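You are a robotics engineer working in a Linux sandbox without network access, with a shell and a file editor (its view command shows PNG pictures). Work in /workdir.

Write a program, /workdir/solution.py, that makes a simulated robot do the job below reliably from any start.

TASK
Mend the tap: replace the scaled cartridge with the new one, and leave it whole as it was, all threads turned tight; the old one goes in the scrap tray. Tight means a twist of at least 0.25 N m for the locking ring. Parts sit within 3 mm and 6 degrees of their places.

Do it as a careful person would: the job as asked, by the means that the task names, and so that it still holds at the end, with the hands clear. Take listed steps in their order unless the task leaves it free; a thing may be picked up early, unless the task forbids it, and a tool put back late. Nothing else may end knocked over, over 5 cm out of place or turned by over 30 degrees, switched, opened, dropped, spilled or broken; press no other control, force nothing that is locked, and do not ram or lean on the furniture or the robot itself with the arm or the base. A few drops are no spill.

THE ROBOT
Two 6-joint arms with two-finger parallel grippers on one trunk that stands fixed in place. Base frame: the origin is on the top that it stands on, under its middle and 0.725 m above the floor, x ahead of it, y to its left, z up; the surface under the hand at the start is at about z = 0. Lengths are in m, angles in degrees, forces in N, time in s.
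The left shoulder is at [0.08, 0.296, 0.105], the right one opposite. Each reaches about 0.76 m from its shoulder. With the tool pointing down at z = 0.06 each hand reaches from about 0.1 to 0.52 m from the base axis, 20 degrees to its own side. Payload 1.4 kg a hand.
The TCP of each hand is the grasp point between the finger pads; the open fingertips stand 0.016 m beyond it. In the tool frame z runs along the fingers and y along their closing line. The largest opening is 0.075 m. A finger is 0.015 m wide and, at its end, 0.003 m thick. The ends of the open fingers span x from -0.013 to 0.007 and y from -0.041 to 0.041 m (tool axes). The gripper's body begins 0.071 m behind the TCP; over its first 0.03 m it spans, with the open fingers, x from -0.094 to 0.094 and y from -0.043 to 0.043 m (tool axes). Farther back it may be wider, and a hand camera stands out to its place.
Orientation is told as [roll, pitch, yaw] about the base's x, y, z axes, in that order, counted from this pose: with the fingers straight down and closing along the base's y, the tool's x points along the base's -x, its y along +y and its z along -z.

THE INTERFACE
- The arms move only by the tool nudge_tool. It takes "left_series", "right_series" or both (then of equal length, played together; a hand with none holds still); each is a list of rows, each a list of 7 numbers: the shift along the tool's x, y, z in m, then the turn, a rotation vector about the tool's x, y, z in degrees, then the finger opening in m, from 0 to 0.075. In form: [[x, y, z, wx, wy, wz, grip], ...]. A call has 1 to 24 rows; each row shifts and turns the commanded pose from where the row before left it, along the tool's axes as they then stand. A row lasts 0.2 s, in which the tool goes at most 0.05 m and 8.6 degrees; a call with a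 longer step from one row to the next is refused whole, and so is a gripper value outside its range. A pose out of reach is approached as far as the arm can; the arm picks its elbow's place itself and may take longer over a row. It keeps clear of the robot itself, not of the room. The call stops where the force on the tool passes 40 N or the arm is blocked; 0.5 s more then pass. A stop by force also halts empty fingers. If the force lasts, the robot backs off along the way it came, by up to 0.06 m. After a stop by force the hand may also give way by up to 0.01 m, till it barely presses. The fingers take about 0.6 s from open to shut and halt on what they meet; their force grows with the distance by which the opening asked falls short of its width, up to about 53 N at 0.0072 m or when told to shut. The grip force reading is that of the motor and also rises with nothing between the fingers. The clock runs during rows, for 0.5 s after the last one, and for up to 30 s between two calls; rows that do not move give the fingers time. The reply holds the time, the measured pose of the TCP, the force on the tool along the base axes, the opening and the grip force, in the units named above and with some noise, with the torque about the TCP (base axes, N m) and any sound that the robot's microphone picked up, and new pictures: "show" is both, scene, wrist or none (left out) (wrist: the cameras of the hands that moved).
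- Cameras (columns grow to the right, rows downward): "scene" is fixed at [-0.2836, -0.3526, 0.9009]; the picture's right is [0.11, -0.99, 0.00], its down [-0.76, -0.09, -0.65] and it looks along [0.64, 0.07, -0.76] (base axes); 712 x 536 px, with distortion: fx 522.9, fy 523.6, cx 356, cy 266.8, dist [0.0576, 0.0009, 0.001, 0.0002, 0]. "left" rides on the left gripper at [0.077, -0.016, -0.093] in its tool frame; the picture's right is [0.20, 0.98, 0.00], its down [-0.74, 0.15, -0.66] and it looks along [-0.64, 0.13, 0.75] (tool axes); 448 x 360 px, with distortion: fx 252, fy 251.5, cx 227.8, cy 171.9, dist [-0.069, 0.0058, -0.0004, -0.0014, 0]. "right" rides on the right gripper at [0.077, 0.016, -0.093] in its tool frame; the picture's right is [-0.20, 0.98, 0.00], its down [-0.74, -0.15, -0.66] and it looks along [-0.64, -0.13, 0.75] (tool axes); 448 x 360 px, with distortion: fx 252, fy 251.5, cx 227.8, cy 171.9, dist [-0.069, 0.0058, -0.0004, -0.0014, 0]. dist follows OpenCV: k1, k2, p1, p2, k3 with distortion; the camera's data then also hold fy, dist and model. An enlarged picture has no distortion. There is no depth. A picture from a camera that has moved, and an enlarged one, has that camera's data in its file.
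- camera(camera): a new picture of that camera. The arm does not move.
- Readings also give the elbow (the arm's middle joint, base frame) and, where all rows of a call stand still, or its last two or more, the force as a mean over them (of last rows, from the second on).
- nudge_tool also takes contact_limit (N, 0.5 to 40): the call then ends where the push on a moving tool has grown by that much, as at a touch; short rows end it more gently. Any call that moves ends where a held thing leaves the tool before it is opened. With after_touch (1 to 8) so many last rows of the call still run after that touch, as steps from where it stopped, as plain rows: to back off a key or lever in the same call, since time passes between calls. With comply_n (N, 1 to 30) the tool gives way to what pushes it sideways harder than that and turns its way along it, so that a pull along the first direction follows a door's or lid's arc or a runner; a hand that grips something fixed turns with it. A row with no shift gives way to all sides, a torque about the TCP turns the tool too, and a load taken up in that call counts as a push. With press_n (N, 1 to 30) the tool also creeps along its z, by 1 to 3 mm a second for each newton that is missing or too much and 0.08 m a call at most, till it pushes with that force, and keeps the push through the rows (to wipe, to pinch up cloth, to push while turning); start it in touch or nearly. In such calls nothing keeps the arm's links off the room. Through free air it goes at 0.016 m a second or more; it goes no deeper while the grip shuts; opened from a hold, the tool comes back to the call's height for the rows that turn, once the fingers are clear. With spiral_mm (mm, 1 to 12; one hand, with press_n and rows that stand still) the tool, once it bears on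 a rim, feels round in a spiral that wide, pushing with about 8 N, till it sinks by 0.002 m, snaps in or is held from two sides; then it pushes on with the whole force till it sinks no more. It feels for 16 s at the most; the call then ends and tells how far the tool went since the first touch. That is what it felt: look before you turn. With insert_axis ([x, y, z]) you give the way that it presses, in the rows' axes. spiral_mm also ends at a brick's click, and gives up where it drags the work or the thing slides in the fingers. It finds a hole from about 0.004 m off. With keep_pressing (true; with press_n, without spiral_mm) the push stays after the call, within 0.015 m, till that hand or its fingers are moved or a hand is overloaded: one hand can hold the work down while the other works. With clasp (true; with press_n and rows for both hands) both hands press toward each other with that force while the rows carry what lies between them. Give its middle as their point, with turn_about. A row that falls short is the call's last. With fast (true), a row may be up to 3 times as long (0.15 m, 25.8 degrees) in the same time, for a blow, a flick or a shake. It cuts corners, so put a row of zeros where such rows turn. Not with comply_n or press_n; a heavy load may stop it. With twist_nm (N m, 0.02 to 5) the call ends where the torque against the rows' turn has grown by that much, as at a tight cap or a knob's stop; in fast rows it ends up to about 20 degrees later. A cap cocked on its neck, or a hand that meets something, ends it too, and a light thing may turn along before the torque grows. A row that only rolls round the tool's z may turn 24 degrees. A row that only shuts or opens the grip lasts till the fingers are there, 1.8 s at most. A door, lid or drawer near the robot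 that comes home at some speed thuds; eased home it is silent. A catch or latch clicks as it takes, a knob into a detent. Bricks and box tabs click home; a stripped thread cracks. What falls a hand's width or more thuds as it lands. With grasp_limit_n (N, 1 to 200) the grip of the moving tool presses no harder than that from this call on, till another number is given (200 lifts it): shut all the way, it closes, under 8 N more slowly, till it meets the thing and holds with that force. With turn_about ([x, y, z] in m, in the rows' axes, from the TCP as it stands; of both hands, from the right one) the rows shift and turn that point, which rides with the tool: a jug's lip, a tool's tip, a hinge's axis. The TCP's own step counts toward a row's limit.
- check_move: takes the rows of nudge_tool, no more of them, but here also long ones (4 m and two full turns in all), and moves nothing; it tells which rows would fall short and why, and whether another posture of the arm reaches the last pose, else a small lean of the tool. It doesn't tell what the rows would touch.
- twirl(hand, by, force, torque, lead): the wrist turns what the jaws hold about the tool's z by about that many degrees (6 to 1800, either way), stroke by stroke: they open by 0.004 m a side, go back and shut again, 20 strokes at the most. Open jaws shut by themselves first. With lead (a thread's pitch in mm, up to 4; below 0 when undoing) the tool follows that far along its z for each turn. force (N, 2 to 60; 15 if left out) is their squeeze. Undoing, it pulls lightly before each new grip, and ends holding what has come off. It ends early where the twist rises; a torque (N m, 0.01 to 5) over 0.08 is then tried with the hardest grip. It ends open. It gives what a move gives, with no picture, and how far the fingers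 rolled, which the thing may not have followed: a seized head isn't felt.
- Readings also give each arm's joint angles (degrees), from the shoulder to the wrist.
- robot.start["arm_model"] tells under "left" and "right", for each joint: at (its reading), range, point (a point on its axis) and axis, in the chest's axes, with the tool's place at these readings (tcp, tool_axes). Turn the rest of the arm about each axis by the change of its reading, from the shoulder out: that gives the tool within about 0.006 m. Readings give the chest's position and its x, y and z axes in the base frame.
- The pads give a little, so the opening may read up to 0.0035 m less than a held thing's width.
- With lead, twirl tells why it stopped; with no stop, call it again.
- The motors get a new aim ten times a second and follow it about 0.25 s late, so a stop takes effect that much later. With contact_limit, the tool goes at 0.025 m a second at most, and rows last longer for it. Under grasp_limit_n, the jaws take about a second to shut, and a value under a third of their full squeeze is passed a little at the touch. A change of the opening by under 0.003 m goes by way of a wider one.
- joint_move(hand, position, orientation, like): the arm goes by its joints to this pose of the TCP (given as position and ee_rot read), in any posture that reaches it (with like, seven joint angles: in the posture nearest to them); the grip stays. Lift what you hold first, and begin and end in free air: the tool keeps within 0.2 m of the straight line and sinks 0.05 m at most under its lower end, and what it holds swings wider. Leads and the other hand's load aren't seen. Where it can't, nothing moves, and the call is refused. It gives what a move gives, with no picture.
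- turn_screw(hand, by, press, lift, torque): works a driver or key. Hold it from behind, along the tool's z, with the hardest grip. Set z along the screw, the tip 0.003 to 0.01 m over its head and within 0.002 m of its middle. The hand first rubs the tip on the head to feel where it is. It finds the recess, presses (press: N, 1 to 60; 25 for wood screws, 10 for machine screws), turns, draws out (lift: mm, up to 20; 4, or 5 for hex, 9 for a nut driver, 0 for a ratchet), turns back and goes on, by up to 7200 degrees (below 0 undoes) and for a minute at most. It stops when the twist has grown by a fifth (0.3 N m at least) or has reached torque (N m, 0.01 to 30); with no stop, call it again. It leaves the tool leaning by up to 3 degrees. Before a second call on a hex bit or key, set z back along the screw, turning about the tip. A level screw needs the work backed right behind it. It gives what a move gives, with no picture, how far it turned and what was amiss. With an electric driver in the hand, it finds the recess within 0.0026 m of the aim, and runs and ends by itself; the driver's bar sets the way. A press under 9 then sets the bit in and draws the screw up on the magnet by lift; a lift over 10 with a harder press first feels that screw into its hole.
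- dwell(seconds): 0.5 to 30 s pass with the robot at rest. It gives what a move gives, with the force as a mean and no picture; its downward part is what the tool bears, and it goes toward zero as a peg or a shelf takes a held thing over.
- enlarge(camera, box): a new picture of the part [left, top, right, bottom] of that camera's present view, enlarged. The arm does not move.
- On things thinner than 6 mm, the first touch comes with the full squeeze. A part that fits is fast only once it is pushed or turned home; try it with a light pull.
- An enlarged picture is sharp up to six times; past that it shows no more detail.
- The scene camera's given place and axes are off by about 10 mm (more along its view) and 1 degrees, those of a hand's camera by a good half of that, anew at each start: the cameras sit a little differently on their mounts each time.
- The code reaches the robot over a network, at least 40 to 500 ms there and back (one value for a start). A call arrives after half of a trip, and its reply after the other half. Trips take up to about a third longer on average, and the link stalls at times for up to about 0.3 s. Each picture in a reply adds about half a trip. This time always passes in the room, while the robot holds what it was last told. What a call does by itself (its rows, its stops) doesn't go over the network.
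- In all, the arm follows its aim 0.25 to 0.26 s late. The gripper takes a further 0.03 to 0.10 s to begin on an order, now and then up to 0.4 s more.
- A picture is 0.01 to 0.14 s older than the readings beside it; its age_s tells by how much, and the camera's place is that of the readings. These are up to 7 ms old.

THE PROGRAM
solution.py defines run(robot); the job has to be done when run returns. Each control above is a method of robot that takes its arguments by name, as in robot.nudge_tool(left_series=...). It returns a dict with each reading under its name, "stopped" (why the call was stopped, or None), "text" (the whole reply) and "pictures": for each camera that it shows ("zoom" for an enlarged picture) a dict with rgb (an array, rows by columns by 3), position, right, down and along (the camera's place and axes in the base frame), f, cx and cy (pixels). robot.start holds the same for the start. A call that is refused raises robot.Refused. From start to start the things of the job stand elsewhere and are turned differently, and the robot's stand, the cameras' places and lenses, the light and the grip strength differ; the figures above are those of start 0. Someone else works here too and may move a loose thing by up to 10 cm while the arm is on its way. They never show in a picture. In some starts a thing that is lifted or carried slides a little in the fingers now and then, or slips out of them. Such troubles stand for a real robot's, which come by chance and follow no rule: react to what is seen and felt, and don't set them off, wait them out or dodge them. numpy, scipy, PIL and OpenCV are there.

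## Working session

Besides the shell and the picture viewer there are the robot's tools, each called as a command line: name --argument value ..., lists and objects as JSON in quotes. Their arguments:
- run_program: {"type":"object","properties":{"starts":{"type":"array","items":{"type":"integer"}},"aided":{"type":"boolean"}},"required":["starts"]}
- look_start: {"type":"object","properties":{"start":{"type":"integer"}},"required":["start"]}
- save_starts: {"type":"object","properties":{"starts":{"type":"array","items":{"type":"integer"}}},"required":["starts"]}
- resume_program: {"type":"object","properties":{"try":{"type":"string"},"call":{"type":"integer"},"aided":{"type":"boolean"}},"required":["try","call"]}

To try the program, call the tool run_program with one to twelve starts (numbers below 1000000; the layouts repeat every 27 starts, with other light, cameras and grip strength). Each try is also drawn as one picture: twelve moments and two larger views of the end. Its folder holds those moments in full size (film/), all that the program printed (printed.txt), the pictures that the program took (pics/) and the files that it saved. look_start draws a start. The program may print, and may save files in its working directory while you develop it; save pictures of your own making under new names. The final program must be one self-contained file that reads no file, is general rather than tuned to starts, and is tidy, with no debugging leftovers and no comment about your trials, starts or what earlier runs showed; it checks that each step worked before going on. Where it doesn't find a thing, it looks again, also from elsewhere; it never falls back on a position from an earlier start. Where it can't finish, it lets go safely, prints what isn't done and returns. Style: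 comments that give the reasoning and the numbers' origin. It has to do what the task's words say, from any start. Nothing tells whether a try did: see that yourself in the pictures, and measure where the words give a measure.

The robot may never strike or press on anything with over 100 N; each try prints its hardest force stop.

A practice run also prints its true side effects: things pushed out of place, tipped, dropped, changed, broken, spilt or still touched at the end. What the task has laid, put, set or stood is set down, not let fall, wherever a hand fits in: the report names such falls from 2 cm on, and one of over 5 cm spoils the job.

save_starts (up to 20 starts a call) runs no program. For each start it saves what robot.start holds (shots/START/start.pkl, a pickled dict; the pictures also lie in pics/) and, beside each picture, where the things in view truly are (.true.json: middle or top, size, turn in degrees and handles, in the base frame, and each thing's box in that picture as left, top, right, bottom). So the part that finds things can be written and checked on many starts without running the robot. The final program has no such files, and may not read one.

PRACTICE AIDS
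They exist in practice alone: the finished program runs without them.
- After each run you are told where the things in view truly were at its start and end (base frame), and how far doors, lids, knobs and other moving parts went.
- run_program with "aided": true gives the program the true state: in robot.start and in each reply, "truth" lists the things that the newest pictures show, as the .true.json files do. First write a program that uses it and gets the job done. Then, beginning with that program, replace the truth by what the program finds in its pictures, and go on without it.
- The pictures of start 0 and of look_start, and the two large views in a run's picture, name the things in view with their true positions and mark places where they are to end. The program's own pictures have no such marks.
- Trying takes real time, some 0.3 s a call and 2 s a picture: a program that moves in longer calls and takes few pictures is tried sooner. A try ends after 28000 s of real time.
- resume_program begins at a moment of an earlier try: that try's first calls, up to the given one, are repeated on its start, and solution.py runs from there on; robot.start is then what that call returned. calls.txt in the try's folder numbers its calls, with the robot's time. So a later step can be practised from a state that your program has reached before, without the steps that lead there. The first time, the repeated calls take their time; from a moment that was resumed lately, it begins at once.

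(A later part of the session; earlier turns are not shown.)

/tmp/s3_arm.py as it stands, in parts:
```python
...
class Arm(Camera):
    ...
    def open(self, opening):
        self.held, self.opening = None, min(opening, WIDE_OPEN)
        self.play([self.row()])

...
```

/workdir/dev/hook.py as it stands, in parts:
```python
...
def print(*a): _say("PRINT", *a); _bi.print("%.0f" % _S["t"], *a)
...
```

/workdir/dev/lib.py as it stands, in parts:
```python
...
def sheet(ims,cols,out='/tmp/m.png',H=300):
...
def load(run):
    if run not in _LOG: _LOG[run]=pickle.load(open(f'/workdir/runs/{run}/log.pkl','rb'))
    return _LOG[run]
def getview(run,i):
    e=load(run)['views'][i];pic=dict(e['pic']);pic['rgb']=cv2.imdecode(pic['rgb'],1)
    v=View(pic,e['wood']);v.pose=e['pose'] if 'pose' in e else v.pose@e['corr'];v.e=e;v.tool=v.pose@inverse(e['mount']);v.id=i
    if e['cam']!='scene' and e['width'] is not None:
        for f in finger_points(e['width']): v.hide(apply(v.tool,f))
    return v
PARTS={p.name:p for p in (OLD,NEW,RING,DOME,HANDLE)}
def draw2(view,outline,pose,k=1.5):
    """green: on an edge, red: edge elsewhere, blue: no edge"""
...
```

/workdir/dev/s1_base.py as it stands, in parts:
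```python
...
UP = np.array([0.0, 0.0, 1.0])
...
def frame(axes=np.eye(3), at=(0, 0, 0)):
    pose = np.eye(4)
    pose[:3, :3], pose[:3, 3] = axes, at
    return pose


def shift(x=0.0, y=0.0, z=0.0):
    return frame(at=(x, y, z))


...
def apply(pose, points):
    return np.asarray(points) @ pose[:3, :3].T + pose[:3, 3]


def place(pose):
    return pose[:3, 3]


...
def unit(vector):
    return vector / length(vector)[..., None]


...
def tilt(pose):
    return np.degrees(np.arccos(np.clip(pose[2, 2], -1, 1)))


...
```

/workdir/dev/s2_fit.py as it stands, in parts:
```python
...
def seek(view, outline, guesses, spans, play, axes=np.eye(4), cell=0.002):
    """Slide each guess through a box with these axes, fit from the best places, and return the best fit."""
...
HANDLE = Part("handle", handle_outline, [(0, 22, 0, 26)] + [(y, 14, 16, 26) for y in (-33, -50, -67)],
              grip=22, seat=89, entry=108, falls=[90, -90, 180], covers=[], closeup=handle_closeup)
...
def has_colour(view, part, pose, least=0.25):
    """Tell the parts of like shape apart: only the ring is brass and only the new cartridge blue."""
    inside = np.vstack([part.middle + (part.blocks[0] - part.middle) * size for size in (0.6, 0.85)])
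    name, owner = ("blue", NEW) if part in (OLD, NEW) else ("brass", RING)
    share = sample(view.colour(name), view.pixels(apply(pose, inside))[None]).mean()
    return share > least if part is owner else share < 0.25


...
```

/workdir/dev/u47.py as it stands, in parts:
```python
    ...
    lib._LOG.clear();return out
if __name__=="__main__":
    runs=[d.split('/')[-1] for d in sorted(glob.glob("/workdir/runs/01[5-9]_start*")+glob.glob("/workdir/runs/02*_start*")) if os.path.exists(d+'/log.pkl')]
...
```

```bash
cd /workdir; sed -n 371,740p dev/s4_job.py; cat dev/hook.py; cat dev/test.off
```

```text
            worth -= apart(TABLE, spot) < 0.04
        for cell in peaks(np.where((gap > 0.055) & (room > 0.01), worth, -1), 5, -0.5, 1):
            return TABLE[cell]
        raise Trouble(f"found no room for the {part.name}")

    # ---- handling

    def upward(self, part):
        """The way along which a part is reached for and lifted."""
        return self.tap[:3, 2] if part in self.stack else UP

    def pick_up(self, arm, part, hold):
        """Come down round a part, measuring it anew on the way, grip it and lift it clear."""
        def measure(span=0.016):
            return self.track_tap() if part in self.stack else self.track_loose(arm, part, span)

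        def over(height):
            pose = shift(*self.upward(part) * height) @ self.pose_of(part)
            return arm.leaned(pose @ inverse(hold), apply(pose, part.middle))

        arm.open(part.width(hold) + 0.015)
        # First the fingertips, 16 mm beyond the TCP, stop 8 mm over the part.
        clear = apply(self.pose_of(part), part.points)[:, 2].max() - over(0)[2, 3] + 0.024
        arm.travel(over(clear))
        measure(0.032)  # from one posture to another, the readings' error changes by up to 30 mm
        self.failed.append(over(0))
        for height, tolerance in ((clear, 0.005), (0.014, 0.003), (0, 0.001), (0, 0.001)):
            goal = over(height)
            if arm.settle(goal, tolerance, 2):
                if arm.pose[2, 3] - goal[2, 3] > tolerance + 0.003:  # friction holds it up by less
                    raise Trouble(f"something keeps the hand from the {part.name}")
                measure()
        arm.close(part, self.pose_of(part), 50 if part is RING else 30)
        self.failed.pop()
        if part in self.stack:
            if part is RING and self.stack[RING][2, 3] < RING.seat + 0.008:
                self.unscrew()
            del self.stack[part]
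            self.lift_off(self.clear_height())
        else:
            del self.loose[part]
            arm.rise(UP * 0.025, place(arm.pose))
        self.track_held(arm)

    def foot_height(self):
        """The height on the tap of the foot of the part in the working hand."""
        return (inverse(self.tap) @ self.arm.pose @ self.arm.hold)[2, 3]

    def clear_height(self):
        """The height from which a part's foot can move off the tap sideways."""
        return (NEW.seat + NEW.height if self.stack else NEW.entry) + 0.008

    def lift_off(self, height):
        self.arm.rise(self.tap[:3, 2] * max(height - self.foot_height(), 0), place(self.arm.pose @ self.arm.hold))

    def let_go(self, arm):
        """Open the fingers and draw them away until their tips, 16 mm beyond the TCP, are 10 mm clear of the part."""
        part, hold = arm.held, arm.hold
        away = -arm.pose[:3, 2] if endwise(hold) else self.upward(part)  # endwise, one finger is under the part
        distance = ((apply(arm.pose @ hold, part.points) - place(arm.pose)) @ away).max() + 0.026
        arm.open(part.width(hold) + 0.014)
        arm.rise(away * distance, place(arm.pose @ hold), 0.015)

    def set_down(self, arm, spot, ground):
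        """Set the held part down at a spot, if the arm gets there and the ground there has this colour."""
        def over(height):
            self.track_held(arm)
            pose = part.resting(frame((tool @ arm.hold)[:3, :3]), spot + UP * height)
            return arm.leaned(pose @ inverse(arm.hold), place(pose))

        part = arm.held
        self.make_way(arm, spot)
        tool = next((tool for tool in islice(self.stances(arm, part, arm.hold, spot, 12), 6)
                     if arm.free(arm.route(arm.pose, tool))), None)
        if tool is None:
            return False
        arm.travel(arm.above(tool))
        self.look(arm)
        if not arm.levelled().ground_is(ground, spot, 0.045 if ground == "wood" else 0.025):
            return False
        arm.travel(over(0.03))
        arm.settle(over(0.012), 0.002, 2)  # the table's height, by the arm's readings, is uncertain by 10 mm
        if not arm.press(-UP, arm.pose[2, 3], 5):
            raise Trouble(f"found nothing to set the {part.name} on")
        self.loose[part] = arm.pose @ arm.hold
        self.let_go(arm)
        return True

    def park(self, arm, users, spoilt=()):
        """Set the held part down on a free spot where these arms can take it."""
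        spots = [*spoilt, self.free_spot(users, arm.held, spoilt)]
        while not self.set_down(arm, spots[-1], "wood"):
            spots.append(self.free_spot(users, arm.held, spots))

    def fetch(self, arm, part, suits=lambda hold: True):
        """Get a part into this hand in a hold that suits. If it lies badly for that, first put it better."""
        left = []  # the places from which it was moved
        for _ in range(7):
            if part in self.stack:
                movers = [self.arm]
            else:  # beyond 0.5 a hand must lean so far that it has to take the part twice anyway
                movers = sorted(self.arms, key=lambda one: max(apart(one.base, self.place_of(part)), 0.5) + (one is not arm) * MM)
            for mover in movers:
                if part in self.stack:
                    self.make_way(mover, place(self.tap))
                else:
                    self.locate(mover, part)
                pose, holds = self.pose_of(part), list(self.holds(mover, part))
                hold = self.choose(arm, part, pose, holds, suits) if mover is arm else None
                if hold is not None:
                    return self.pick_up(arm, part, hold)
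                hold = self.choose(mover, part, pose, holds)
                if hold is not None:
                    left.append(self.place_of(part))
                    self.pick_up(mover, part, hold)
                    # Two moves right any part; if it takes more, the places are to blame.
                    self.park(mover, {mover, arm}, left if len(left) > 2 else ())
                    break
            else:
                break
        raise Trouble(f"the hands cannot get at the {part.name}")

    def snap_home(self, part):
        """Push the held part down in steps until it snaps or sticks; whether it snapped. A light push stays on it.

        A snap fit holds only 4 N, and a stop by force can leave the arm pulling that hard. So the push
        is judged by how far the order leads the hand: 0.8 N a millimetre, after 3 mm for friction.
        """
        arm, down, step, lead = self.arm, -self.tap[:3, 2], 0.006, 0.0
        arm.snapped = False
        while not arm.snapped:
            rise, before = self.foot_height() - part.seat, place(arm.pose)
            if lead > (0.011 if rise > 0.007 else 0.024) or rise < -0.006:  # below the seat, the fingers slide on it
                break
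            arm.move([shift(*down * step) @ arm.pose], step / 2)
            lead += step - (place(arm.pose) - before) @ down
        arm.move([shift(*down * (0.005 - lead)) @ arm.pose])
        return arm.snapped

    def put_on(self, part):
        """Bring the held part over its seat by sight, push it home and let go."""
        arm = self.arm
        self.make_way(arm, place(self.tap))
        yaws = [0] if part is HANDLE else range(0, 360, 15)
        hold = self.choose(arm, part, self.tap @ shift(z=part.seat), [arm.hold @ turn(z=-yaw) for yaw in yaws])
        if hold is None:
            raise Trouble(f"the hand cannot bring the {part.name} to its seat")
        facing = turn(z=angles(inverse(hold) @ arm.hold)[2])

        def over(height):
            foot = self.tap @ shift(z=height) @ facing
            return arm.leaned(foot @ inverse(arm.hold), place(foot))

        def align(height, tolerance, aside=0.0):
            if not self.track_held(arm):
                raise Trouble(f"the {part.name} is not to be seen in the fingers")
            self.track_tap()
            arm.settle(over(height) @ shift(x=aside), tolerance, 4, 0.01)

        self.failed.append(over(part.seat))
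        arm.travel(over(self.clear_height() + 0.012))
        align(self.clear_height(), 0.0015)
        if part.entry + 0.015 < self.clear_height():
            arm.settle(over(part.entry + 0.008), 0.001, 2, 0.01)
        # A part that has swung about the pads is misjudged by up to 4 mm along the tool's x, so feel for the seat there.
        for aside in (0, 0, 0.002, -0.002, 0.004, -0.004):
            align(part.entry + 0.003, 0.0005, aside)
            if part in (DOME, HANDLE):
                seated = self.snap_home(part)
            else:
                arm.press(-self.tap[:3, 2], part.entry - part.seat + 0.015, 5)
                seated = self.foot_height() < part.seat + (0.0095 if part is RING else 0.003)  # the thread is 6 mm long
            if seated:
                break
            self.lift_off(part.entry + 0.006)
        else:
            raise Trouble(f"the {part.name} does not go onto its seat")
        self.failed.pop()
        self.stack[part] = shift(z=self.foot_height() if part is RING else part.seat)
        if part is RING:
            self.screw_down()
        self.let_go(arm)

    # ---- the locking ring

    def roll(self, angle, pace, **options):
        """Turn the tool about its own axis, anticlockwise as seen from above."""
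        count = max(1, int(np.ceil(abs(angle) / pace)))
        return self.arm.play([self.arm.row(wz=-angle / count)] * count, **options)

    def stroke_ends(self):
        """The rolls between which the hand can turn: the wrist allows 100 degrees either way, the mast maybe less."""
        def roomy(roll):
            poses = [arm.pose @ turn(z=now - step) for step in np.linspace(now, roll, 6)]
            return arm.free(poses + [shift(*step * 0.005) @ poses[-1] for step in compass(4)])

        arm = self.arm
        now = arm.polar(arm.pose)[5]
        return [next(filter(roomy, np.linspace(end, now, 12)), now) for end in (-100, 100)]

    def regrip_ring(self, roll):
        """Let go of the ring, turn the hand to this roll and grip it again. Returns the ring's rise over its seat."""
        arm = self.arm
        arm.open(0.068)
        self.roll(roll - arm.polar(arm.pose)[5], 23)
        seen = self.see_on_tap(RING)
        if seen is None:
            raise Trouble("the locking ring is not to be seen on the tap")
        self.stack[RING] = shift(z=seen[2, 3])
        pose = self.pose_of(RING)
        facing = heading(-(inverse(pose) @ arm.pose)[:3, 0])
        arm.settle(pose @ shift(z=RING.grip) @ turn(z=facing) @ frame(HANGING), 0.0015, 2)
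        arm.close(RING, pose, 50)
        return seen[2, 3] - RING.seat

    def unscrew(self):
        """Turn the ring in strokes until it follows a light pull. A turn lifts it 1.5 mm, and it is free at 6."""
        first, last = self.stroke_ends()
        for stroke in range(30):
            rise = self.regrip_ring(first)
            self.roll(last - first, 12)
            if (rise > 0.005 or stroke * (last - first) > 1300) and not self.arm.press(self.tap[:3, 2], 0.01, 7):
                return
        raise Trouble("the locking ring does not come off")

    def screw_down(self):
        """Turn the ring in strokes until the twist rises, and does so again at once with a fresh grip.

        Friction in the wrist shows as up to 0.15 N m, so a rise of 0.45 leaves over 0.25 on the ring.
        """
        arm, stopped = self.arm, False
        last, first = self.stroke_ends()
        for _ in range(30):
            rise, proof = self.regrip_ring(first), stopped
            arm.play([arm.row(z=0.003)])  # a light push, for the thread to catch
            angle = 30 if proof else 200 if rise > 0.0015 else 120  # slower near the end: a stop takes 0.25 s
            stopped = self.roll(-min(angle, first - last), angle / 23.9, twist_nm=0.45)
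            if stopped and proof:
                return
        raise Trouble("the locking ring does not get tight")

    # ---- the steps

    def strip(self, part):
        """Take a part off and stand it on the table; if it has fallen over, it is righted, or it would roll."""
        self.fetch(self.arm, part, lambda hold: abs(swing(hold)) < MOST_LEAN + 15)
        self.park(self.arm, [self.arm])

    def in_tray(self, part):
        """Whether a loose part shows with the tray's red all round it."""
        arm = self.nearest_arm(self.place_of(part))
        self.locate(arm, part)
        points = apply(self.loose[part], part.points)
        arm.wide.hide(points)
        return arm.wide.ground_is("red", self.place_of(part) + UP * points[:, 2].min(), 0.03)

    def scrap(self, part):
        """Set the scaled cartridge down in the tray, and see that it is there."""
        def aim():  # the tray's floor leaves over 30 mm of play; at the edge of the reach use a third of it
            inward = arm.base - self.tray
            return self.tray + unit(inward) * np.clip(length(inward) - 0.5, 0, 0.01) + UP * 0.004

        if part in self.loose and apart(self.place_of(part), self.tray) < 0.1 and self.in_tray(part):
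            return
        arm = self.nearest_arm(self.tray)
        self.fetch(arm, part, lambda hold: any(True for _ in self.stances(arm, part, hold, aim(), 4)))
        self.hover(arm, self.tray)
        if not self.see_tray(arm):
            self.find_tray()
        if not self.set_down(arm, aim(), "red") or not self.in_tray(part):
            raise Trouble(f"the {part.name} is not in the tray")

    def refit(self, part):
        """Put a part on the tap, and see that it sits well within the 3 mm and 6 degrees allowed."""
        def suits(hold):
            if abs(swing(hold)) > 12 or part is not HANDLE:
                return abs(swing(hold)) <= 12
            # The handle goes on one way round only, and gripping may turn it by 3 degrees.
            seat = self.tap @ shift(z=part.seat)
            return (self.arm.reaches(shift(z=0.02) @ seat @ inverse(hold))
                    and all(self.choose(self.arm, part, seat @ turn(z=yaw), [hold]) is not None for yaw in (-3, 3)))

        self.fetch(self.arm, part, suits)
        self.put_on(part)
        seen = self.see_on_tap(part)
        if part in (DOME, HANDLE):  # the snap tells more than a picture of chrome does, but for the lever's bearing
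            seated = self.arm.snapped and (seen is None or abs(angles(seen)[2]) < 4)
        else:
            seated = seen is not None and seen[2, 3] - part.seat < 0.0025 and tilt(seen) < 4
        if not seated:
            raise Trouble(f"the {part.name} does not sit in its place")
        self.stack[part] = shift(z=part.seat)

    def recover(self, part):
        """Free the hands after a trouble, and find out whether the part is on the tap."""
        fallen = False
        for arm in self.arms:
            near_tap = arm is self.arm and apart(place(arm.pose), place(self.tap)) < 0.05
            if arm.held and part not in self.stack:
                self.loose[part], fallen = shift(*place(arm.pose)[:2]), True
                # A cartridge that slides is caught by its neck or stem; other parts have no thinner place.
                if arm.still_holds(0.006 if part in (OLD, NEW) else arm.grasped - 0.008):
                    self.track_held(arm)
                    if near_tap:
                        self.lift_off(self.clear_height() + 0.01)
                    return self.park(arm, [arm])
            if not arm.idle and (arm.opening == 0 or arm.pose[2, 3] < HIGH - 0.025):
                arm.open(max(arm.opening, 2 * part.radius + 0.014))
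                arm.rise(UP * np.clip(0.14 - arm.pose[2, 3], 0, 0.06), place(arm.pose), 0.015)
        if fallen or apart(self.place_of(part), place(self.tap)) < 0.1:
            self.hover(self.arm, place(self.tap))
            self.loose[part] = self.pose_of(part)
            self.stack.pop(part, None)
            seen = self.see_on_tap(part)
            if seen is not None:
                self.stack[part] = seen
                del self.loose[part]

    def insist(self, step, part):
        """Do a step; after a trouble, take stock and do it again. Returns whether it is done."""
        troubles = Counter()
        while sum(troubles.values()) < 12 and max(troubles.values(), default=0) < 5:
            try:
                if troubles:
                    self.recover(part)
                step(part)
                return True
            except self.mishaps as trouble:
                print(f"Trouble: {trouble}.")
                troubles[str(trouble)] += 1
        self.recover(part)
        return False

    def work(self):
        self.find_tap()
        self.search(NEW)
        self.find_tray()
        for step, part in list(self.undone):
            if self.insist(step, part):
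                self.undone.remove((step, part))
            elif part is not OLD or OLD in self.stack:  # a stray old cartridge need not leave the tap in pieces
                return

    def withdraw(self):
        """Lower whatever is still held onto what lies below it, and take the hands out of the way."""
        for arm in self.arms:
            with suppress(*self.mishaps):
                if arm.held:
                    arm.press(-UP, 0.2, 5)
                    self.let_go(arm)
            with suppress(*self.mishaps):
                if not arm.idle:
                    self.lookout(arm, 0)


def run(robot):
    job = Job(robot)
    try:
        job.work()
    except job.mishaps as trouble:
        print(f"Trouble: {trouble}.")
    job.withdraw()
    for step, part in job.undone:
        print(f"Not done: {step.__name__} the {part.name}.")
    if not job.undone:
        print("The tap is mended.")


# ======================= development hooks (not in the final file)
import pickle as _pk, time as _tm, re as _re, traceback as _tb, builtins as _bi, functools as _ft
np.set_printoptions(precision=1, suppress=True, linewidth=250)
_log = open("log.txt", "w"); _FITS = []; _VIEWS = []; _S = dict(depth=0, t=0.0, job=None, n=0)
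def _say(*a): _log.write("%6.1f %s%s\n" % (_S["t"], " " * _S["depth"], " ".join(map(str, a)))); _log.flush()
def print(*a): _say("PRINT", *a); _bi.print("%.0f" % _S["t"], *a)
def _eul(T): return Rotation.from_matrix(T[:3, :3]).as_euler("xyz", degrees=True)
def _show(x):
    if isinstance(x, np.ndarray) and x.shape == (4, 4): return f"<{place(x) * 1000}{_eul(x)}>"
    if isinstance(x, np.ndarray) and x.size <= 3: return str(x * 1000)
    if isinstance(x, (Part, Camera)): return x.name
    if isinstance(x, (list, tuple)): return "(" + ",".join(_show(i) for i in x[:4]) + ")"
    if isinstance(x, (float, np.floating)): return "%.4g" % x
    return str(x) if isinstance(x, (int, bool, str, np.integer, np.bool_, type(None))) else "."
class _Robot:
    def __init__(s, r): s._r = r; s.start = r.start; s.Refused = r.Refused; s.last = {}
    def __getattr__(s, name):
        def call(**k):
            if _S["t"] > _TEST.get("cap", 2200): raise RuntimeError("time cap")
            r = getattr(s._r, name)(**k); _S["n"] += 1; _S["t"] = r.get("time", _S["t"])
            if name == "nudge_tool":
                h = "left" if "left_series" in k else "right"; rows = np.array(k[h + "_series"])
                ex = [l for l in r["text"].split("\n") if not l.startswith(("left", "right", "time", "chest"))]
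                _say(f"#{_S['n']} {h[0]} {len(rows)}r d={rows[:, :3].sum(0) * 1000} w={rows[:, 3:6].sum(0)} g={rows[-1, 6] * 1000:.0f}", {a: b for a, b in k.items() if "series" not in a} or "",
                     f"-> p={np.array(r[h + '_position']) * 1000} e={r[h + '_ee_rot']} F={r[h + '_wrist_force']} Tz={r[h + '_ft_torque'][2]} o={r[h + '_opening'] * 1000:.1f}", *[e[:150] for e in ex])
            elif name == "check_move":
                if "short" in r["text"]: _say(f"#{_S['n']} check", r["text"][:130])
            elif name in ("camera", "enlarge"):
                T = r.get("truth"); s.last = {t["name"]: t for t in (T if isinstance(T, list) else T["things"])} if T else {}
                _S["truth"] = s.last
            else: _say(f"#{_S['n']}", name, k, r["text"][-200:])
            return r
        return call
def _trace(cls, names):
    for name in names:
        if not hasattr(cls, name): continue
        def wrap(f, name):
            @_ft.wraps(f)
            def g(self, *a, **k):
                _say(name.upper(), *map(_show, a)); _S["depth"] += 1; _S.setdefault("stack", []).append(name)
                try: out = f(self, *a, **k)
                finally: _S["depth"] -= 1; _S["stack"].pop()
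                if out is not None and not isinstance(out, View): _say("=", _show(out))
                return out
            return g
        setattr(cls, name, wrap(getattr(cls, name), name))
_trace(Job, [n for n, f in vars(Job).items() if callable(f) and n not in ("__init__", "look", "look_round", "righted", "at_tap", "nearest_arm", "obstacles", "open_hand", "overhang", "mistaken", "holds", "stances", "plate_in_view", "clear_height", "foot_height", "work", "roll", "pose_of", "place_of", "upward", "coaxial", "make_way", "insist")])
_trace(Arm, ["calibrate", "press"])
_settle = Arm.settle
def _st(self, goal, tolerance=0.001, *a, **k):
    out = _settle(self, goal, tolerance, *a, **k)
    if out: _say("settled", _S["stack"][-1], "tol %.1f over %.1f miss %.1f" % (tolerance * 1000, (self.pose[2, 3] - goal[2, 3]) * 1000, length(place(self.pose) - place(goal)) * 1000))
    return out
Arm.settle = _st
_vinit = View.__init__
def _vi(self, picture, wood=None): _vinit(self, picture, wood); self.picture = picture; self.id = -1
View.__init__ = _vi
def _shot(cls):
    f = cls.shoot
    def g(self, box=None):
        v = f(self, box)
        if cls is Camera and isinstance(self, Arm): return v
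        v.id = len(_VIEWS); j = _S["job"]
        _VIEWS.append(dict(pic={k: (cv2.imencode(".jpg", x, [cv2.IMWRITE_JPEG_QUALITY, 96, cv2.IMWRITE_JPEG_SAMPLING_FACTOR, cv2.IMWRITE_JPEG_SAMPLING_FACTOR_444])[1] if k == "rgb" else x) for k, x in v.picture.items()}, pose=v.pose, wood=v.wood, cam=self.name, n=_S["n"], t=_S["t"], where=list(_S.get("stack", [])), truth=_S.get("truth"),
                       stack={p.name: T for p, T in j.stack.items()} if j else None, held=getattr(getattr(self, "held", None), "name", None), hold=getattr(self, "hold", None), tap=j.tap if j else None, sag=getattr(self, "sag", None),
                       width=getattr(self, "width", None), mount=getattr(self, "mount", np.eye(4))))
        return v
    cls.shoot = g
_shot(Camera); _shot(Arm)
_fit = fit; _seek = seek
def _note(tag, view, outline, guess, out):
    d = inverse(guess) @ out[0]
    _say(f"{tag} v{view.id} {outline.__name__[:-8]} {out[1]:.2f}/{out[2]} moved {place(d) * 1000}{angles(d)} -> {_show(out[0])}")
    _FITS.append(dict(v=view.id, name=outline.__name__, guess=guess, pose=out[0], share=out[1], count=out[2], where=list(_S.get("stack", [])), px=[p[2].astype(np.float16) for p in project(view, outline, out[0])]))
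def fit(view, outline, guess, *a, **k):
    out = _fit(view, outline, guess, *a, **k)
    if not _S.get("seeking"): _note("fit", view, outline, guess, out)
    return out
def seek(view, outline, guesses, *a, **k):
    _S["seeking"] = True
    try: out = _seek(view, outline, guesses, *a, **k)
    finally: _S["seeking"] = False
    _note("seek", view, outline, guesses[0], out)
    return out
_init = Job.__init__
def _ini(self, robot): _init(self, robot); _S["job"] = self
Job.__init__ = _ini
import os as _os, json as _js
_TEST = _js.load(open("/workdir/dev/test.json")) if _os.path.exists("/workdir/dev/test.json") else {}
_pick = Job.pick_up
def _pk_up(self, arm, part, hold):
    _pick(self, arm, part, hold)
    rng = _S.setdefault("rng", np.random.default_rng(int(self.scene.robot.start["pictures"]["scene"]["rgb"].sum())))
    todo = _S.setdefault("drops", [n for n in _TEST.get("drop", []) if rng.random() < _TEST.get("p", 1)])
    if part.name not in todo: return
    todo.remove(part.name)
    spot = self.free_spot([arm], part, []); b, r = arm.polar(shift(*spot))[:2]
    if rng.random() < _TEST.get("natural", .5):
        rows = arm.rows(arm.route(arm.pose, arm.above(arm.from_polar(b, r, HIGH, 10))), 0.045, 8.5); k = int(rng.integers(0, max(1, len(rows) - 2)))
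        rows = rows[:k + 3]
        for row in rows[k:]: row[6] = 0.07
        print("TEST natural drop", part.name, k, len(rows)); arm.play(rows + rows[-1:] * 0 + [[0.] * 6 + [0.07]])
    else:
        roll = rng.choice([-90, 90, 0] if part is HANDLE else [0, 0, 45]); out = rng.uniform(55, 80); z = rng.uniform(.075, .11)
        arm.travel(arm.from_polar(b, max(r, .3), HIGH, 12, 0, roll)); arm.move([arm.from_polar(b, max(r, .3) + .02, HIGH, out, 0, roll), arm.from_polar(b, max(r, .3) + .02, z, out, 0, roll)])
        print("TEST tilted drop", part.name, roll, round(out), round(z, 3)); held = arm.held; arm.held = None
        arm.play([[0.] * 6 + [0.075], [0., 0, -.04, 0, 0, 0, .075]]); arm.opening = .075; arm.move([arm.from_polar(b, max(r, .3), HIGH, out, 0, roll), arm.from_polar(b, max(r, .3), HIGH, 12, 0, roll)])
        arm.opening = 0.; arm.held = held; raise Trouble("test drop " + part.name)
Job.pick_up = _pk_up
if _TEST.get("cycle"):
    _ini0 = Job.__init__
    def _ini1(self, robot):
        _ini0(self, robot); self.undone = [(self.strip, HANDLE), (self.strip, DOME), (self.refit, DOME), (self.refit, HANDLE)] * _TEST["cycle"]
    Job.__init__ = _ini1
_run = run
def run(robot):
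    try: _run(_Robot(robot))
    except Exception:
        _say("CRASH"); _say(_tb.format_exc()); _bi.print(_tb.format_exc()[-900:])
    finally:
        _pk.dump(dict(views=_VIEWS, fits=_FITS), open("log.pkl", "wb"))
{"drop":["handle","cover dome","locking ring","scaled cartridge","new cartridge"],"p":0.6,"natural":0.4}
```

```bash
cd /workdir; cat dev/slips.py; cat dev/lib.py; cat dev/u49.py; ls; nproc
```

```text
import glob,os,re,pickle,sys,numpy as np
# real slips: where in the flow, tool height, and where the part ended
for d in sorted(glob.glob('/workdir/runs/%s*'%sys.argv[1])):
    if not os.path.exists(d+'/log.txt'): continue
    L=open(d+'/log.txt').read().split('\n');ev=[];test=-99;step='';t0=0;p=''
    for l in L:
        m=re.match(r'\s*([\d.]+) +(.*)',l)
        if not m: continue
        t,s=float(m[1]),m[2]
        if 'TEST' in s: test=t
        if re.match('PICK_UP|SET_DOWN|PUT_ON|LIFT_OFF|HOVER|SNAP_HOME|PRESS|SCREW|UNSCREW',s): step=s.split()[0]
        if 'grasp_limit' in s: t0=t
        q=re.search(r'p=\[(.*?)\]',s)
        if q: p=np.array(q[1].split(),float)
        if 'PRINT' in s and 'slipped' in s and t-test>12: ev.append((t,re.search('the (.*) slipped',s)[1],step,t-t0,p))
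    if not ev: continue
    V=pickle.load(open(d+'/log.pkl','rb'))['views'] if os.path.exists(d+'/log.pkl') else []
    for t,name,step,dt,p in ev:
        n='tap handle' if name=='handle' else name
        a=next((v['truth'][n] for v in V if v['t']>t+1 and v.get('truth') and n in v['truth']),None);tap=next((v['tap'] for v in V if v['t']>t and v.get('tap') is not None),None)
        s=''
        if a and tap is not None: c=np.array(a['centre'])*1000;s='-> z%.0f tilt %s moved %.0f, from tap %.0f (tool %.0f)'%(c[2],a.get('tilt'),np.hypot(*(c-p)[:2]),np.hypot(*(c-tap[:3,3]*1000)[:2]),np.hypot(*(p-tap[:3,3]*1000)[:2]))
        print(os.path.basename(d)[:3],os.path.basename(d)[9:],'%.0f'%t,name,step,'%.0fs z%.0f'%(dt,p[2]),s,'OK' if any('mended' in l for l in L) else 'fail')
import sys,pickle,glob,json,time
sys.path.insert(0,'/workdir/dev')
for f in ('s1_base','s2_fit'): exec(compile(open(f'/workdir/dev/{f}.py').read(),f,'exec'))
from layouts import layout
np.set_printoptions(precision=1,suppress=True,linewidth=220)
def draw(view,outline,pose,scale=1,im=None,col=(0,255,0)):
    if im is None: im=cv2.resize(view.rgb.astype(np.uint8),None,fx=scale,fy=scale,interpolation=cv2.INTER_CUBIC)[...,::-1].copy()
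    for k,p,px,n in project(view,outline,pose):
        for u in px[view.shows(px)]: cv2.circle(im,tuple(int(a) for a in np.round(((u+.5)*scale-.5)*16)),10,col,-1,cv2.LINE_AA,4)
    return im
def sheet(ims,cols,out='/tmp/m.png',H=300):
    o=[]
    for im in ims:
        t=None
        if isinstance(im,tuple): im,t=im
        W=int(H*1.25);s=min(H/im.shape[0],W/im.shape[1]);im=cv2.resize(im,None,fx=s,fy=s,interpolation=cv2.INTER_AREA if s<1 else cv2.INTER_CUBIC)
        c=np.zeros((H,W,3),np.uint8);c[:im.shape[0],:im.shape[1]]=im[:H,:W]
        if t: cv2.putText(c,t,(3,12),0,0.45,(0,255,255),1)
        o.append(c)
    while len(o)%cols: o.append(o[0]*0)
    cv2.imwrite(out,np.vstack([np.hstack(o[i:i+cols]) for i in range(0,len(o),cols)]))
def eul(T): return Rotation.from_matrix(T[:3,:3]).as_euler('xyz',degrees=True)
def calibrate(items,make,p0,reach=.0015,sig=3.,free=None,rounds=4):
    """items: (view,pose); make(p)->outline. Joint fit of p (and of the poses if free=play)."""
    from scipy.optimize import least_squares
    p=np.array(p0,float);poses=[T for v,T in items];N=len(p)
    for rd in range(rounds):
        rows=[];rhs=[]
        Hs=np.eye(N)/sig**2;gs=(p-p0)/sig**2;alle=[]
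        for k,(v,_) in enumerate(items):
            T=poses[k]
            if free is not None: T=poses[k]=fit(v,make(p),T,free,reach)[0]
            eye=apply(inverse(T),v.eye)/MM;E0=make(p)(eye);Es=[make(p+.01*d)(eye) for d in np.eye(N)]
            J=[];e=[];w=[];Jp=[]
            for j,ed in enumerate(E0):
                m=ed.seen
                if not m.any(): continue
                X=ed.points[m]*MM;px=v.pixels(apply(T,X));a=v.pixels(apply(T,X+1e-4*ed.along[m]));o=v.pixels(apply(T,X+1e-4*ed.outward[m]))
                n=unit(a-px+1e-9)[:,::-1]*[1,-1];n*=np.sign((n*(o-px)).sum(1))[:,None];sc=v.scale(apply(T,X.mean(0)))*MM
                off,sl=nearest_rise(v.contrast(ed.kind),px,n,max(1.5,reach/MM*sc*(1 if rd<rounds-1 else .6)))
                w.append(np.clip((sl-1.5)/3,0,1)*v.shows(px,3));e.append(-off/sc)
                J.append(np.stack([((v.pixels(apply(T,Ei[j].points[m]*MM))-px)*n).sum(1)/.01/sc for Ei in Es],1))
                Jp.append(np.stack([((v.pixels(apply(T@shift(*d[:3]*MM*.01)@turn(*d[3:]*.01),X))-px)*n).sum(1)/.01/sc for d in np.eye(6)],1))
            if not J: continue
            J,e,w,Jp=map(np.concatenate,(J,e,w,Jp));s=.6 if rd<2 else .3;alle.append(e[w>0]);w=w/(1+(e/s)**2)**2/s**2/4
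            H=J.T@(w[:,None]*J);g=J.T@(w*e)
            if free is not None:
                A=Jp.T@(w[:,None]*Jp)+np.diag(1/(np.array(free)*[1e3,1e3,1e3,1,1,1])**2);B=Jp.T@(w[:,None]*J)
                H-=B.T@np.linalg.solve(A,B);g-=B.T@np.linalg.solve(A,Jp.T@(w*e))
            Hs+=H;gs+=g
        p=p-np.linalg.solve(Hs,gs)
        print(np.round(p,2).tolist(),'med %.3f'%np.median(np.abs(np.concatenate(alle))))
    print('sd',np.round(np.sqrt(np.diag(np.linalg.inv(Hs))),2).tolist())
    return p,poses
_LOG={}
def load(run):
    if run not in _LOG: _LOG[run]=pickle.load(open(f'/workdir/runs/{run}/log.pkl','rb'))
    return _LOG[run]
def getview(run,i):
    e=load(run)['views'][i];pic=dict(e['pic']);pic['rgb']=cv2.imdecode(pic['rgb'],1)
    v=View(pic,e['wood']);v.pose=e['pose'] if 'pose' in e else v.pose@e['corr'];v.e=e;v.tool=v.pose@inverse(e['mount']);v.id=i
    if e['cam']!='scene' and e['width'] is not None:
        for f in finger_points(e['width']): v.hide(apply(v.tool,f))
    return v
PARTS={p.name:p for p in (OLD,NEW,RING,DOME,HANDLE)}
def draw2(view,outline,pose,k=1.5):
    """green: on an edge, red: edge elsewhere, blue: no edge"""
    im=cv2.resize(view.rgb.astype(np.uint8),None,fx=k,fy=k,interpolation=cv2.INTER_CUBIC)[...,::-1].copy();sc=view.scale(place(pose))
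    for kind,p,px,n in project(view,outline,pose):
        off,sl=nearest_rise(view.contrast(kind),px,n,max(1.5,.0007*sc))
        for u,o,s,m in zip(px,off,sl,view.shows(px,3)):
            if m: cv2.circle(im,tuple(int(a) for a in np.round(((u+.5)*k-.5)*16)),24,(255,80,0) if s<=1.5 else (0,255,0) if abs(o)<max(.7,.0003*sc) else (0,0,255),-1,cv2.LINE_AA,4)
    return im
import sys; sys.path.insert(0,'/workdir/dev')
from lib import *
import collections
R=pickle.load(open('/tmp/wood.pkl','rb'))
def est(tint):
    near=tint[np.abs(tint.sum(-1)+.04)<.17];warmth=near[:,0]-near[:,1]
    cold,warm=np.percentile(warmth,[3,97]);w=np.median(near[warmth>warm-.17],0)
    return w@[1,-1],cold,np.percentile(warmth,10)
A=np.array([est(r['tint'].astype(np.float32)) for r in R]);d=A[:,0]-A[:,1]
print(np.percentile(d,[0,.5,1,2,5,50,100]).round(2).tolist())
ims=[];seen=collections.Counter()
for k in np.argsort(d)[:60]:
    key=R[k]['key'];seen[key[:2]]+=1
    if seen[key[:2]]>2: continue
    if key[0].startswith('shots'): rgb=pickle.load(open(f'/workdir/{key[0]}/start.pkl','rb'))['pictures'][key[1]]['rgb']
    else: rgb=getview(key[0],key[2]).rgb
    ims.append((rgb.astype(np.uint8)[...,::-1].copy(),f"{key[0][-3:]} d{d[k]:.2f} w{A[k,0]:.2f}"))
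sheet(ims[:24],8,H=130)
dev
pics
runs
shots
solution.py
start0
2
```

```bash
cd /workdir; python3 dev/slips.py 01; python3 dev/slips.py 02; ls runs | tail -30; df -h /workdir | tail -1
```

```text
015 18 84 handle SET_DOWN 45s z165 -> z13 tilt 180 moved 105, from tap 239 (tool 158) fail
015 6 317 new cartridge SET_DOWN 6s z168 -> z33 tilt 0 moved 54, from tap 214 (tool 207) fail
016 30 246 scaled cartridge LIFT_OFF 2s z115 -> z83 tilt 0 moved 20, from tap 27 (tool 9) fail
018 114 201 locking ring SET_DOWN 12s z169 -> z78 tilt 14 moved 79, from tap 8 (tool 84) OK
018 115 208 locking ring LIFT_OFF 8s z142 -> z78 tilt 12 moved 2, from tap 2 (tool 1) OK
018 126 356 new cartridge PUT_ON 5s z164 -> z33 tilt 0 moved 77, from tap 179 (tool 132) OK
018 127 67 cover dome SET_DOWN 8s z168 -> z22 tilt 180 moved 146, from tap 427 (tool 363) OK
018 127 548 cover dome PUT_ON 4s z168 -> z18 tilt 180 moved 173, from tap 340 (tool 193) OK
018 127 870 cover dome SET_DOWN 5s z168 -> z18 tilt 0 moved 23, from tap 240 (tool 261) OK
019 136 45 handle SET_DOWN 10s z54 -> z13 tilt 0 moved 27, from tap 191 (tool 201) OK
019 136 428 handle LIFT_OFF 2s z141 -> z103 tilt 1 moved 30, from tap 23 (tool 7) OK
019 143 788 cover dome PUT_ON 6s z168 -> z18 tilt 0 moved 158, from tap 289 (tool 133) OK
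019 147 57 handle SET_DOWN 10s z163 -> z13 tilt 0 moved 84, from tap 255 (tool 171) OK
019 147 567 handle SET_DOWN 7s z167 -> z13 tilt 180 moved 147, from tap 118 (tool 126) OK
019 147 4960 handle PICK_UP 3s z54 -> z13 tilt 180 moved 36, from tap 142 (tool 178) OK
020 174 203 handle PRESS 14s z53 -> z18 tilt 90 moved 89, from tap 125 (tool 162) fail
022 192 778 handle PICK_UP 3s z47 -> z13 tilt 0 moved 14, from tap 225 (tool 214) OK
022 193 271 new cartridge PUT_ON 5s z168 -> z33 tilt 0 moved 99, from tap 311 (tool 215) OK
023 206 262 new cartridge PUT_ON 5s z167  OK
024 232 270 locking ring LIFT_OFF 9s z142 -> z78 tilt 12 moved 1, from tap 3 (tool 4) OK
024 232 368 scaled cartridge PICK_UP 2s z71 -> z34 tilt 4 moved 3, from tap 86 (tool 87) OK
024 232 440 new cartridge PUT_ON 6s z168 -> z33 tilt 0 moved 105, from tap 278 (tool 192) OK
024 232 484 new cartridge PUT_ON 7s z168 -> z18 tilt 90 moved 148, from tap 188 (tool 41) OK
024 234 576 new cartridge PUT_ON 5s z168 -> z33 tilt 0 moved 153, from tap 166 (tool 141) OK
021_start196
021_start197
021_start198
021_start199
021_start200
022_start189
022_start192
022_start193
023_start201
023_start203
023_start204
023_start205
023_start206
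023_start207
023_start208
023_start209
023_start210
023_start211
023_start212
024_start213
024_start214
024_start215
024_start216
024_start219
024_start220
024_start227
024_start231
024_start232
024_start233
024_start234
/dev/vda        252G  9.6G   72G  12% /
```

```bash
cd /workdir; cat > dev/u50.py <<'E'
import sys; sys.path.insert(0,'/workdir/dev')
from lib import *
L=pickle.load(open('/workdir/dev/ontap.pkl','rb'))
for run,i,name in L:
    v=getview(run,i);t=v.e['truth'][name];c=np.array(t['centre'])*1000;tap=v.e['tap']
    print(run,i,name,'d%.0f z%.0f'%(np.hypot(*(c-tap[:3,3]*1000)[:2]),c[2]),t.get('tilt'),v.e['where'],list(v.e['stack']),v.rgb.shape)
print(t)
E
python3 dev/u50.py; python3 - <<'E'
import json,glob
f=glob.glob('/workdir/shots/0/pics/*scene*.true.json')[0]
T=json.load(open(f))
for t in (T if isinstance(T,list) else T['things']): print(t)
E
grep -h PRINT runs/020_start172/log.txt | head; grep -h PRINT runs/024_start216/log.txt | head -30
```

```text
017_start34 108 cover dome d16 z90 38 ['recover', 'see_on_tap', 'track_tap'] ['scaled cartridge', 'locking ring'] (358, 448, 3)
018_start114 40 locking ring d8 z78 14 ['recover', 'see_on_tap', 'track_tap'] ['scaled cartridge'] (358, 448, 3)
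018_start115 49 locking ring d2 z78 12 ['recover', 'see_on_tap', 'track_tap'] ['scaled cartridge'] (358, 448, 3)
020_start163 37 locking ring d6 z90 44 ['recover', 'see_on_tap', 'track_tap'] ['scaled cartridge'] (358, 448, 3)
020_start172 19 tap handle d55 z21 90 ['recover', 'see_on_tap', 'track_tap'] ['scaled cartridge', 'locking ring', 'cover dome'] (358, 448, 3)
020_start173 38 cover dome d127 z29 29 ['recover', 'see_on_tap', 'track_tap'] ['scaled cartridge', 'locking ring'] (358, 448, 3)
024_start214 17 tap handle d32 z88 64 ['recover', 'see_on_tap', 'track_tap'] ['scaled cartridge', 'locking ring', 'cover dome'] (358, 448, 3)
024_start215 112 scaled cartridge d40 z67 87 ['recover', 'see_on_tap', 'track_tap'] [] (358, 448, 3)
024_start216 171 scaled cartridge d4 z82 70 ['recover', 'see_on_tap', 'track_tap'] [] (358, 448, 3)
024_start220 116 scaled cartridge d52 z26 90 ['recover', 'see_on_tap', 'track_tap'] [] (358, 448, 3)
024_start227 93 scaled cartridge d17 z82 64 ['recover', 'see_on_tap', 'track_tap'] [] (358, 448, 3)
024_start232 56 locking ring d3 z78 12 ['recover', 'see_on_tap', 'track_tap'] ['scaled cartridge'] (358, 448, 3)
024_start232 71 scaled cartridge d84 z35 11 ['recover', 'see_on_tap', 'track_tap'] [] (358, 448, 3)
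{'name': 'scaled cartridge', 'centre': [0.283, -0.259, 0.035], 'size': [0.035, 0.035, 0.066], 'yaw': -101.0, 'tilt': 11, 'foot_top_z': [-0.002, 0.073]}
{'name': 'new cartridge', 'centre': [0.151, 0.062, 0.033], 'size': [0.035, 0.035, 0.066], 'yaw': -75.0, 'tilt': 0, 'foot_top_z': [0.0, 0.066], 'box': [147, 371, 172, 398]}
{'name': 'cover dome', 'centre': [0.301, -0.124, 0.07], 'size': [0.057, 0.057, 0.036], 'yaw': -45.0, 'tilt': 0, 'foot_top_z': [0.052, 0.088], 'box': [257, 299, 287, 330]}
{'name': 'tap handle', 'centre': [0.281, -0.144, 0.103], 'size': [0.044, 0.1, 0.026], 'yaw': -45.0, 'tilt': 0, 'foot_top_z': [0.089, 0.116], 'box': [258, 290, 297, 330]}
{'name': 'scrap tray', 'top': [0.433, -0.524, 0.004], 'size': [0.124, 0.104], 'yaw': -76.0}
{'name': 'scrap tray', 'centre': [0.433, -0.524, 0.011], 'size': [0.13, 0.11, 0.022], 'yaw': -76.0, 'tilt': 0, 'foot_top_z': [0.0, 0.022], 'box': [436, 271, 507, 321]}
{'name': 'leaflet', 'centre': [0.557, 0.132, 0.133], 'size': [0.42, 0.193, 0.265], 'yaw': -34.0, 'tilt': 0, 'foot_top_z': [0.0, 0.265], 'box': [57, 88, 284, 308]}
  48.7   PRINT TEST natural drop handle 1 4
  52.5 PRINT Trouble: the handle slipped.
 630.6 PRINT Trouble: the left hand cannot see the handle.
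1207.3 PRINT Trouble: the left hand cannot see the handle.
1731.5 PRINT Trouble: the left hand cannot see the handle.
  29.9   PRINT TEST natural drop handle 5 8
  33.9 PRINT Trouble: the handle slipped.
 342.3   PRINT TEST tilted drop cover dome 0 61 0.101
 345.6 PRINT Trouble: test drop cover dome.
 636.7   PRINT TEST tilted drop locking ring 45 63 0.11
 640.0 PRINT Trouble: test drop locking ring.
 736.5   PRINT TEST natural drop scaled cartridge 0 3
 739.2 PRINT Trouble: the scaled cartridge slipped.
1827.6 PRINT Trouble: the scaled cartridge was not found.
```

```bash
cd /workdir; cat > dev/u51.py <<'E'
import sys; sys.path.insert(0,'/workdir/dev')
from lib import *
L=pickle.load(open('/workdir/dev/ontap.pkl','rb'))
def fallen(view,part,tap):
    tilts=(0,*part.falls) if part is HANDLE else range(0,181 if 180 in part.falls else 113,22)
    turns=part.turns(tilts)
    if part is HANDLE: turns=turns[::2]
    mid=apply(tap,UP*.055)
    guesses=[shift(*mid)@frame(tap[:3,:3])@t@shift(*-part.middle) for t in turns]
    # slide in the picture plane
    axes=view.pose
    pose,share,count=seek(view,part.outline,guesses,(.064,.064,0),[.004,.004,.012,7,7,7],axes,.004)
    ray=unit(place(pose)-view.eye)
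    guesses=[shift(*ray*d)@pose for d in np.arange(-3,4)*.012]
    return seek(view,part.outline,guesses,(.002,.002,0),[.003,.003,.008,5,5,5],axes)
if __name__=='__main__':
  ims=[]
  for run,i,name in L:
    v=getview(run,i);t=v.e['truth'][name];c=np.array(t['centre'])*1000;tap=v.e['tap'];part=PARTS[name.replace('tap ','')]
    f=[f for f in load(run)['fits'] if f['v']==i and f['name']=='outline'];tap=f[0]['pose']
    t0=time.time();pose,share,count=fallen(v,part,tap);rel=inverse(tap)@pose;m=apply(rel,part.points.mean(0) if part is HANDLE else UP*part.height/2)*1000
    print(run,i,name,'true z%.0f'%c[2],t.get('tilt'),'-> %.2f/%d'%(share,count),'d%.0f z%.0f tilt %.0f'%(np.hypot(*m[:2]),m[2],tilt(rel)),has_colour(v,part,pose,.65),'%.0fs'%(time.time()-t0),flush=True)
    ims.append((draw2(v,part.outline,pose),run[-3:]+' %.2f'%share))
  sheet(ims,5,H=300)
E
python3 dev/u51.py
```

```text
017_start34 108 cover dome true z90 38 -> 0.38/63 d9 z68 tilt 161 True 4s
018_start114 40 locking ring true z78 14 -> 0.77/113 d43 z13 tilt 115 False 6s
018_start115 49 locking ring true z78 12 -> 0.73/106 d33 z-13 tilt 108 False 5s
020_start163 37 locking ring true z90 44 -> 0.75/110 d50 z6 tilt 109 False 5s
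020_start172 19 tap handle true z21 90 -> 0.32/34 d44 z75 tilt 94 True 3s
020_start173 38 cover dome true z29 29 -> 0.49/79 d21 z38 tilt 180 False 4s
024_start214 17 tap handle true z88 64 -> 0.73/73 d31 z-17 tilt 91 True 3s
024_start215 112 scaled cartridge true z67 87 -> 0.41/35 d10 z53 tilt 113 True 3s
024_start216 171 scaled cartridge true z82 70 -> 0.66/70 d23 z76 tilt 69 True 4s
024_start220 116 scaled cartridge true z26 90 -> 0.51/38 d11 z49 tilt 118 True 3s
024_start227 93 scaled cartridge true z82 64 -> 0.44/53 d13 z89 tilt 25 True 3s
024_start232 56 locking ring true z78 12 -> 0.67/98 d49 z-0 tilt 68 False 5s
024_start232 71 scaled cartridge true z35 11 -> 0.53/38 d10 z50 tilt 116 True 2s
```

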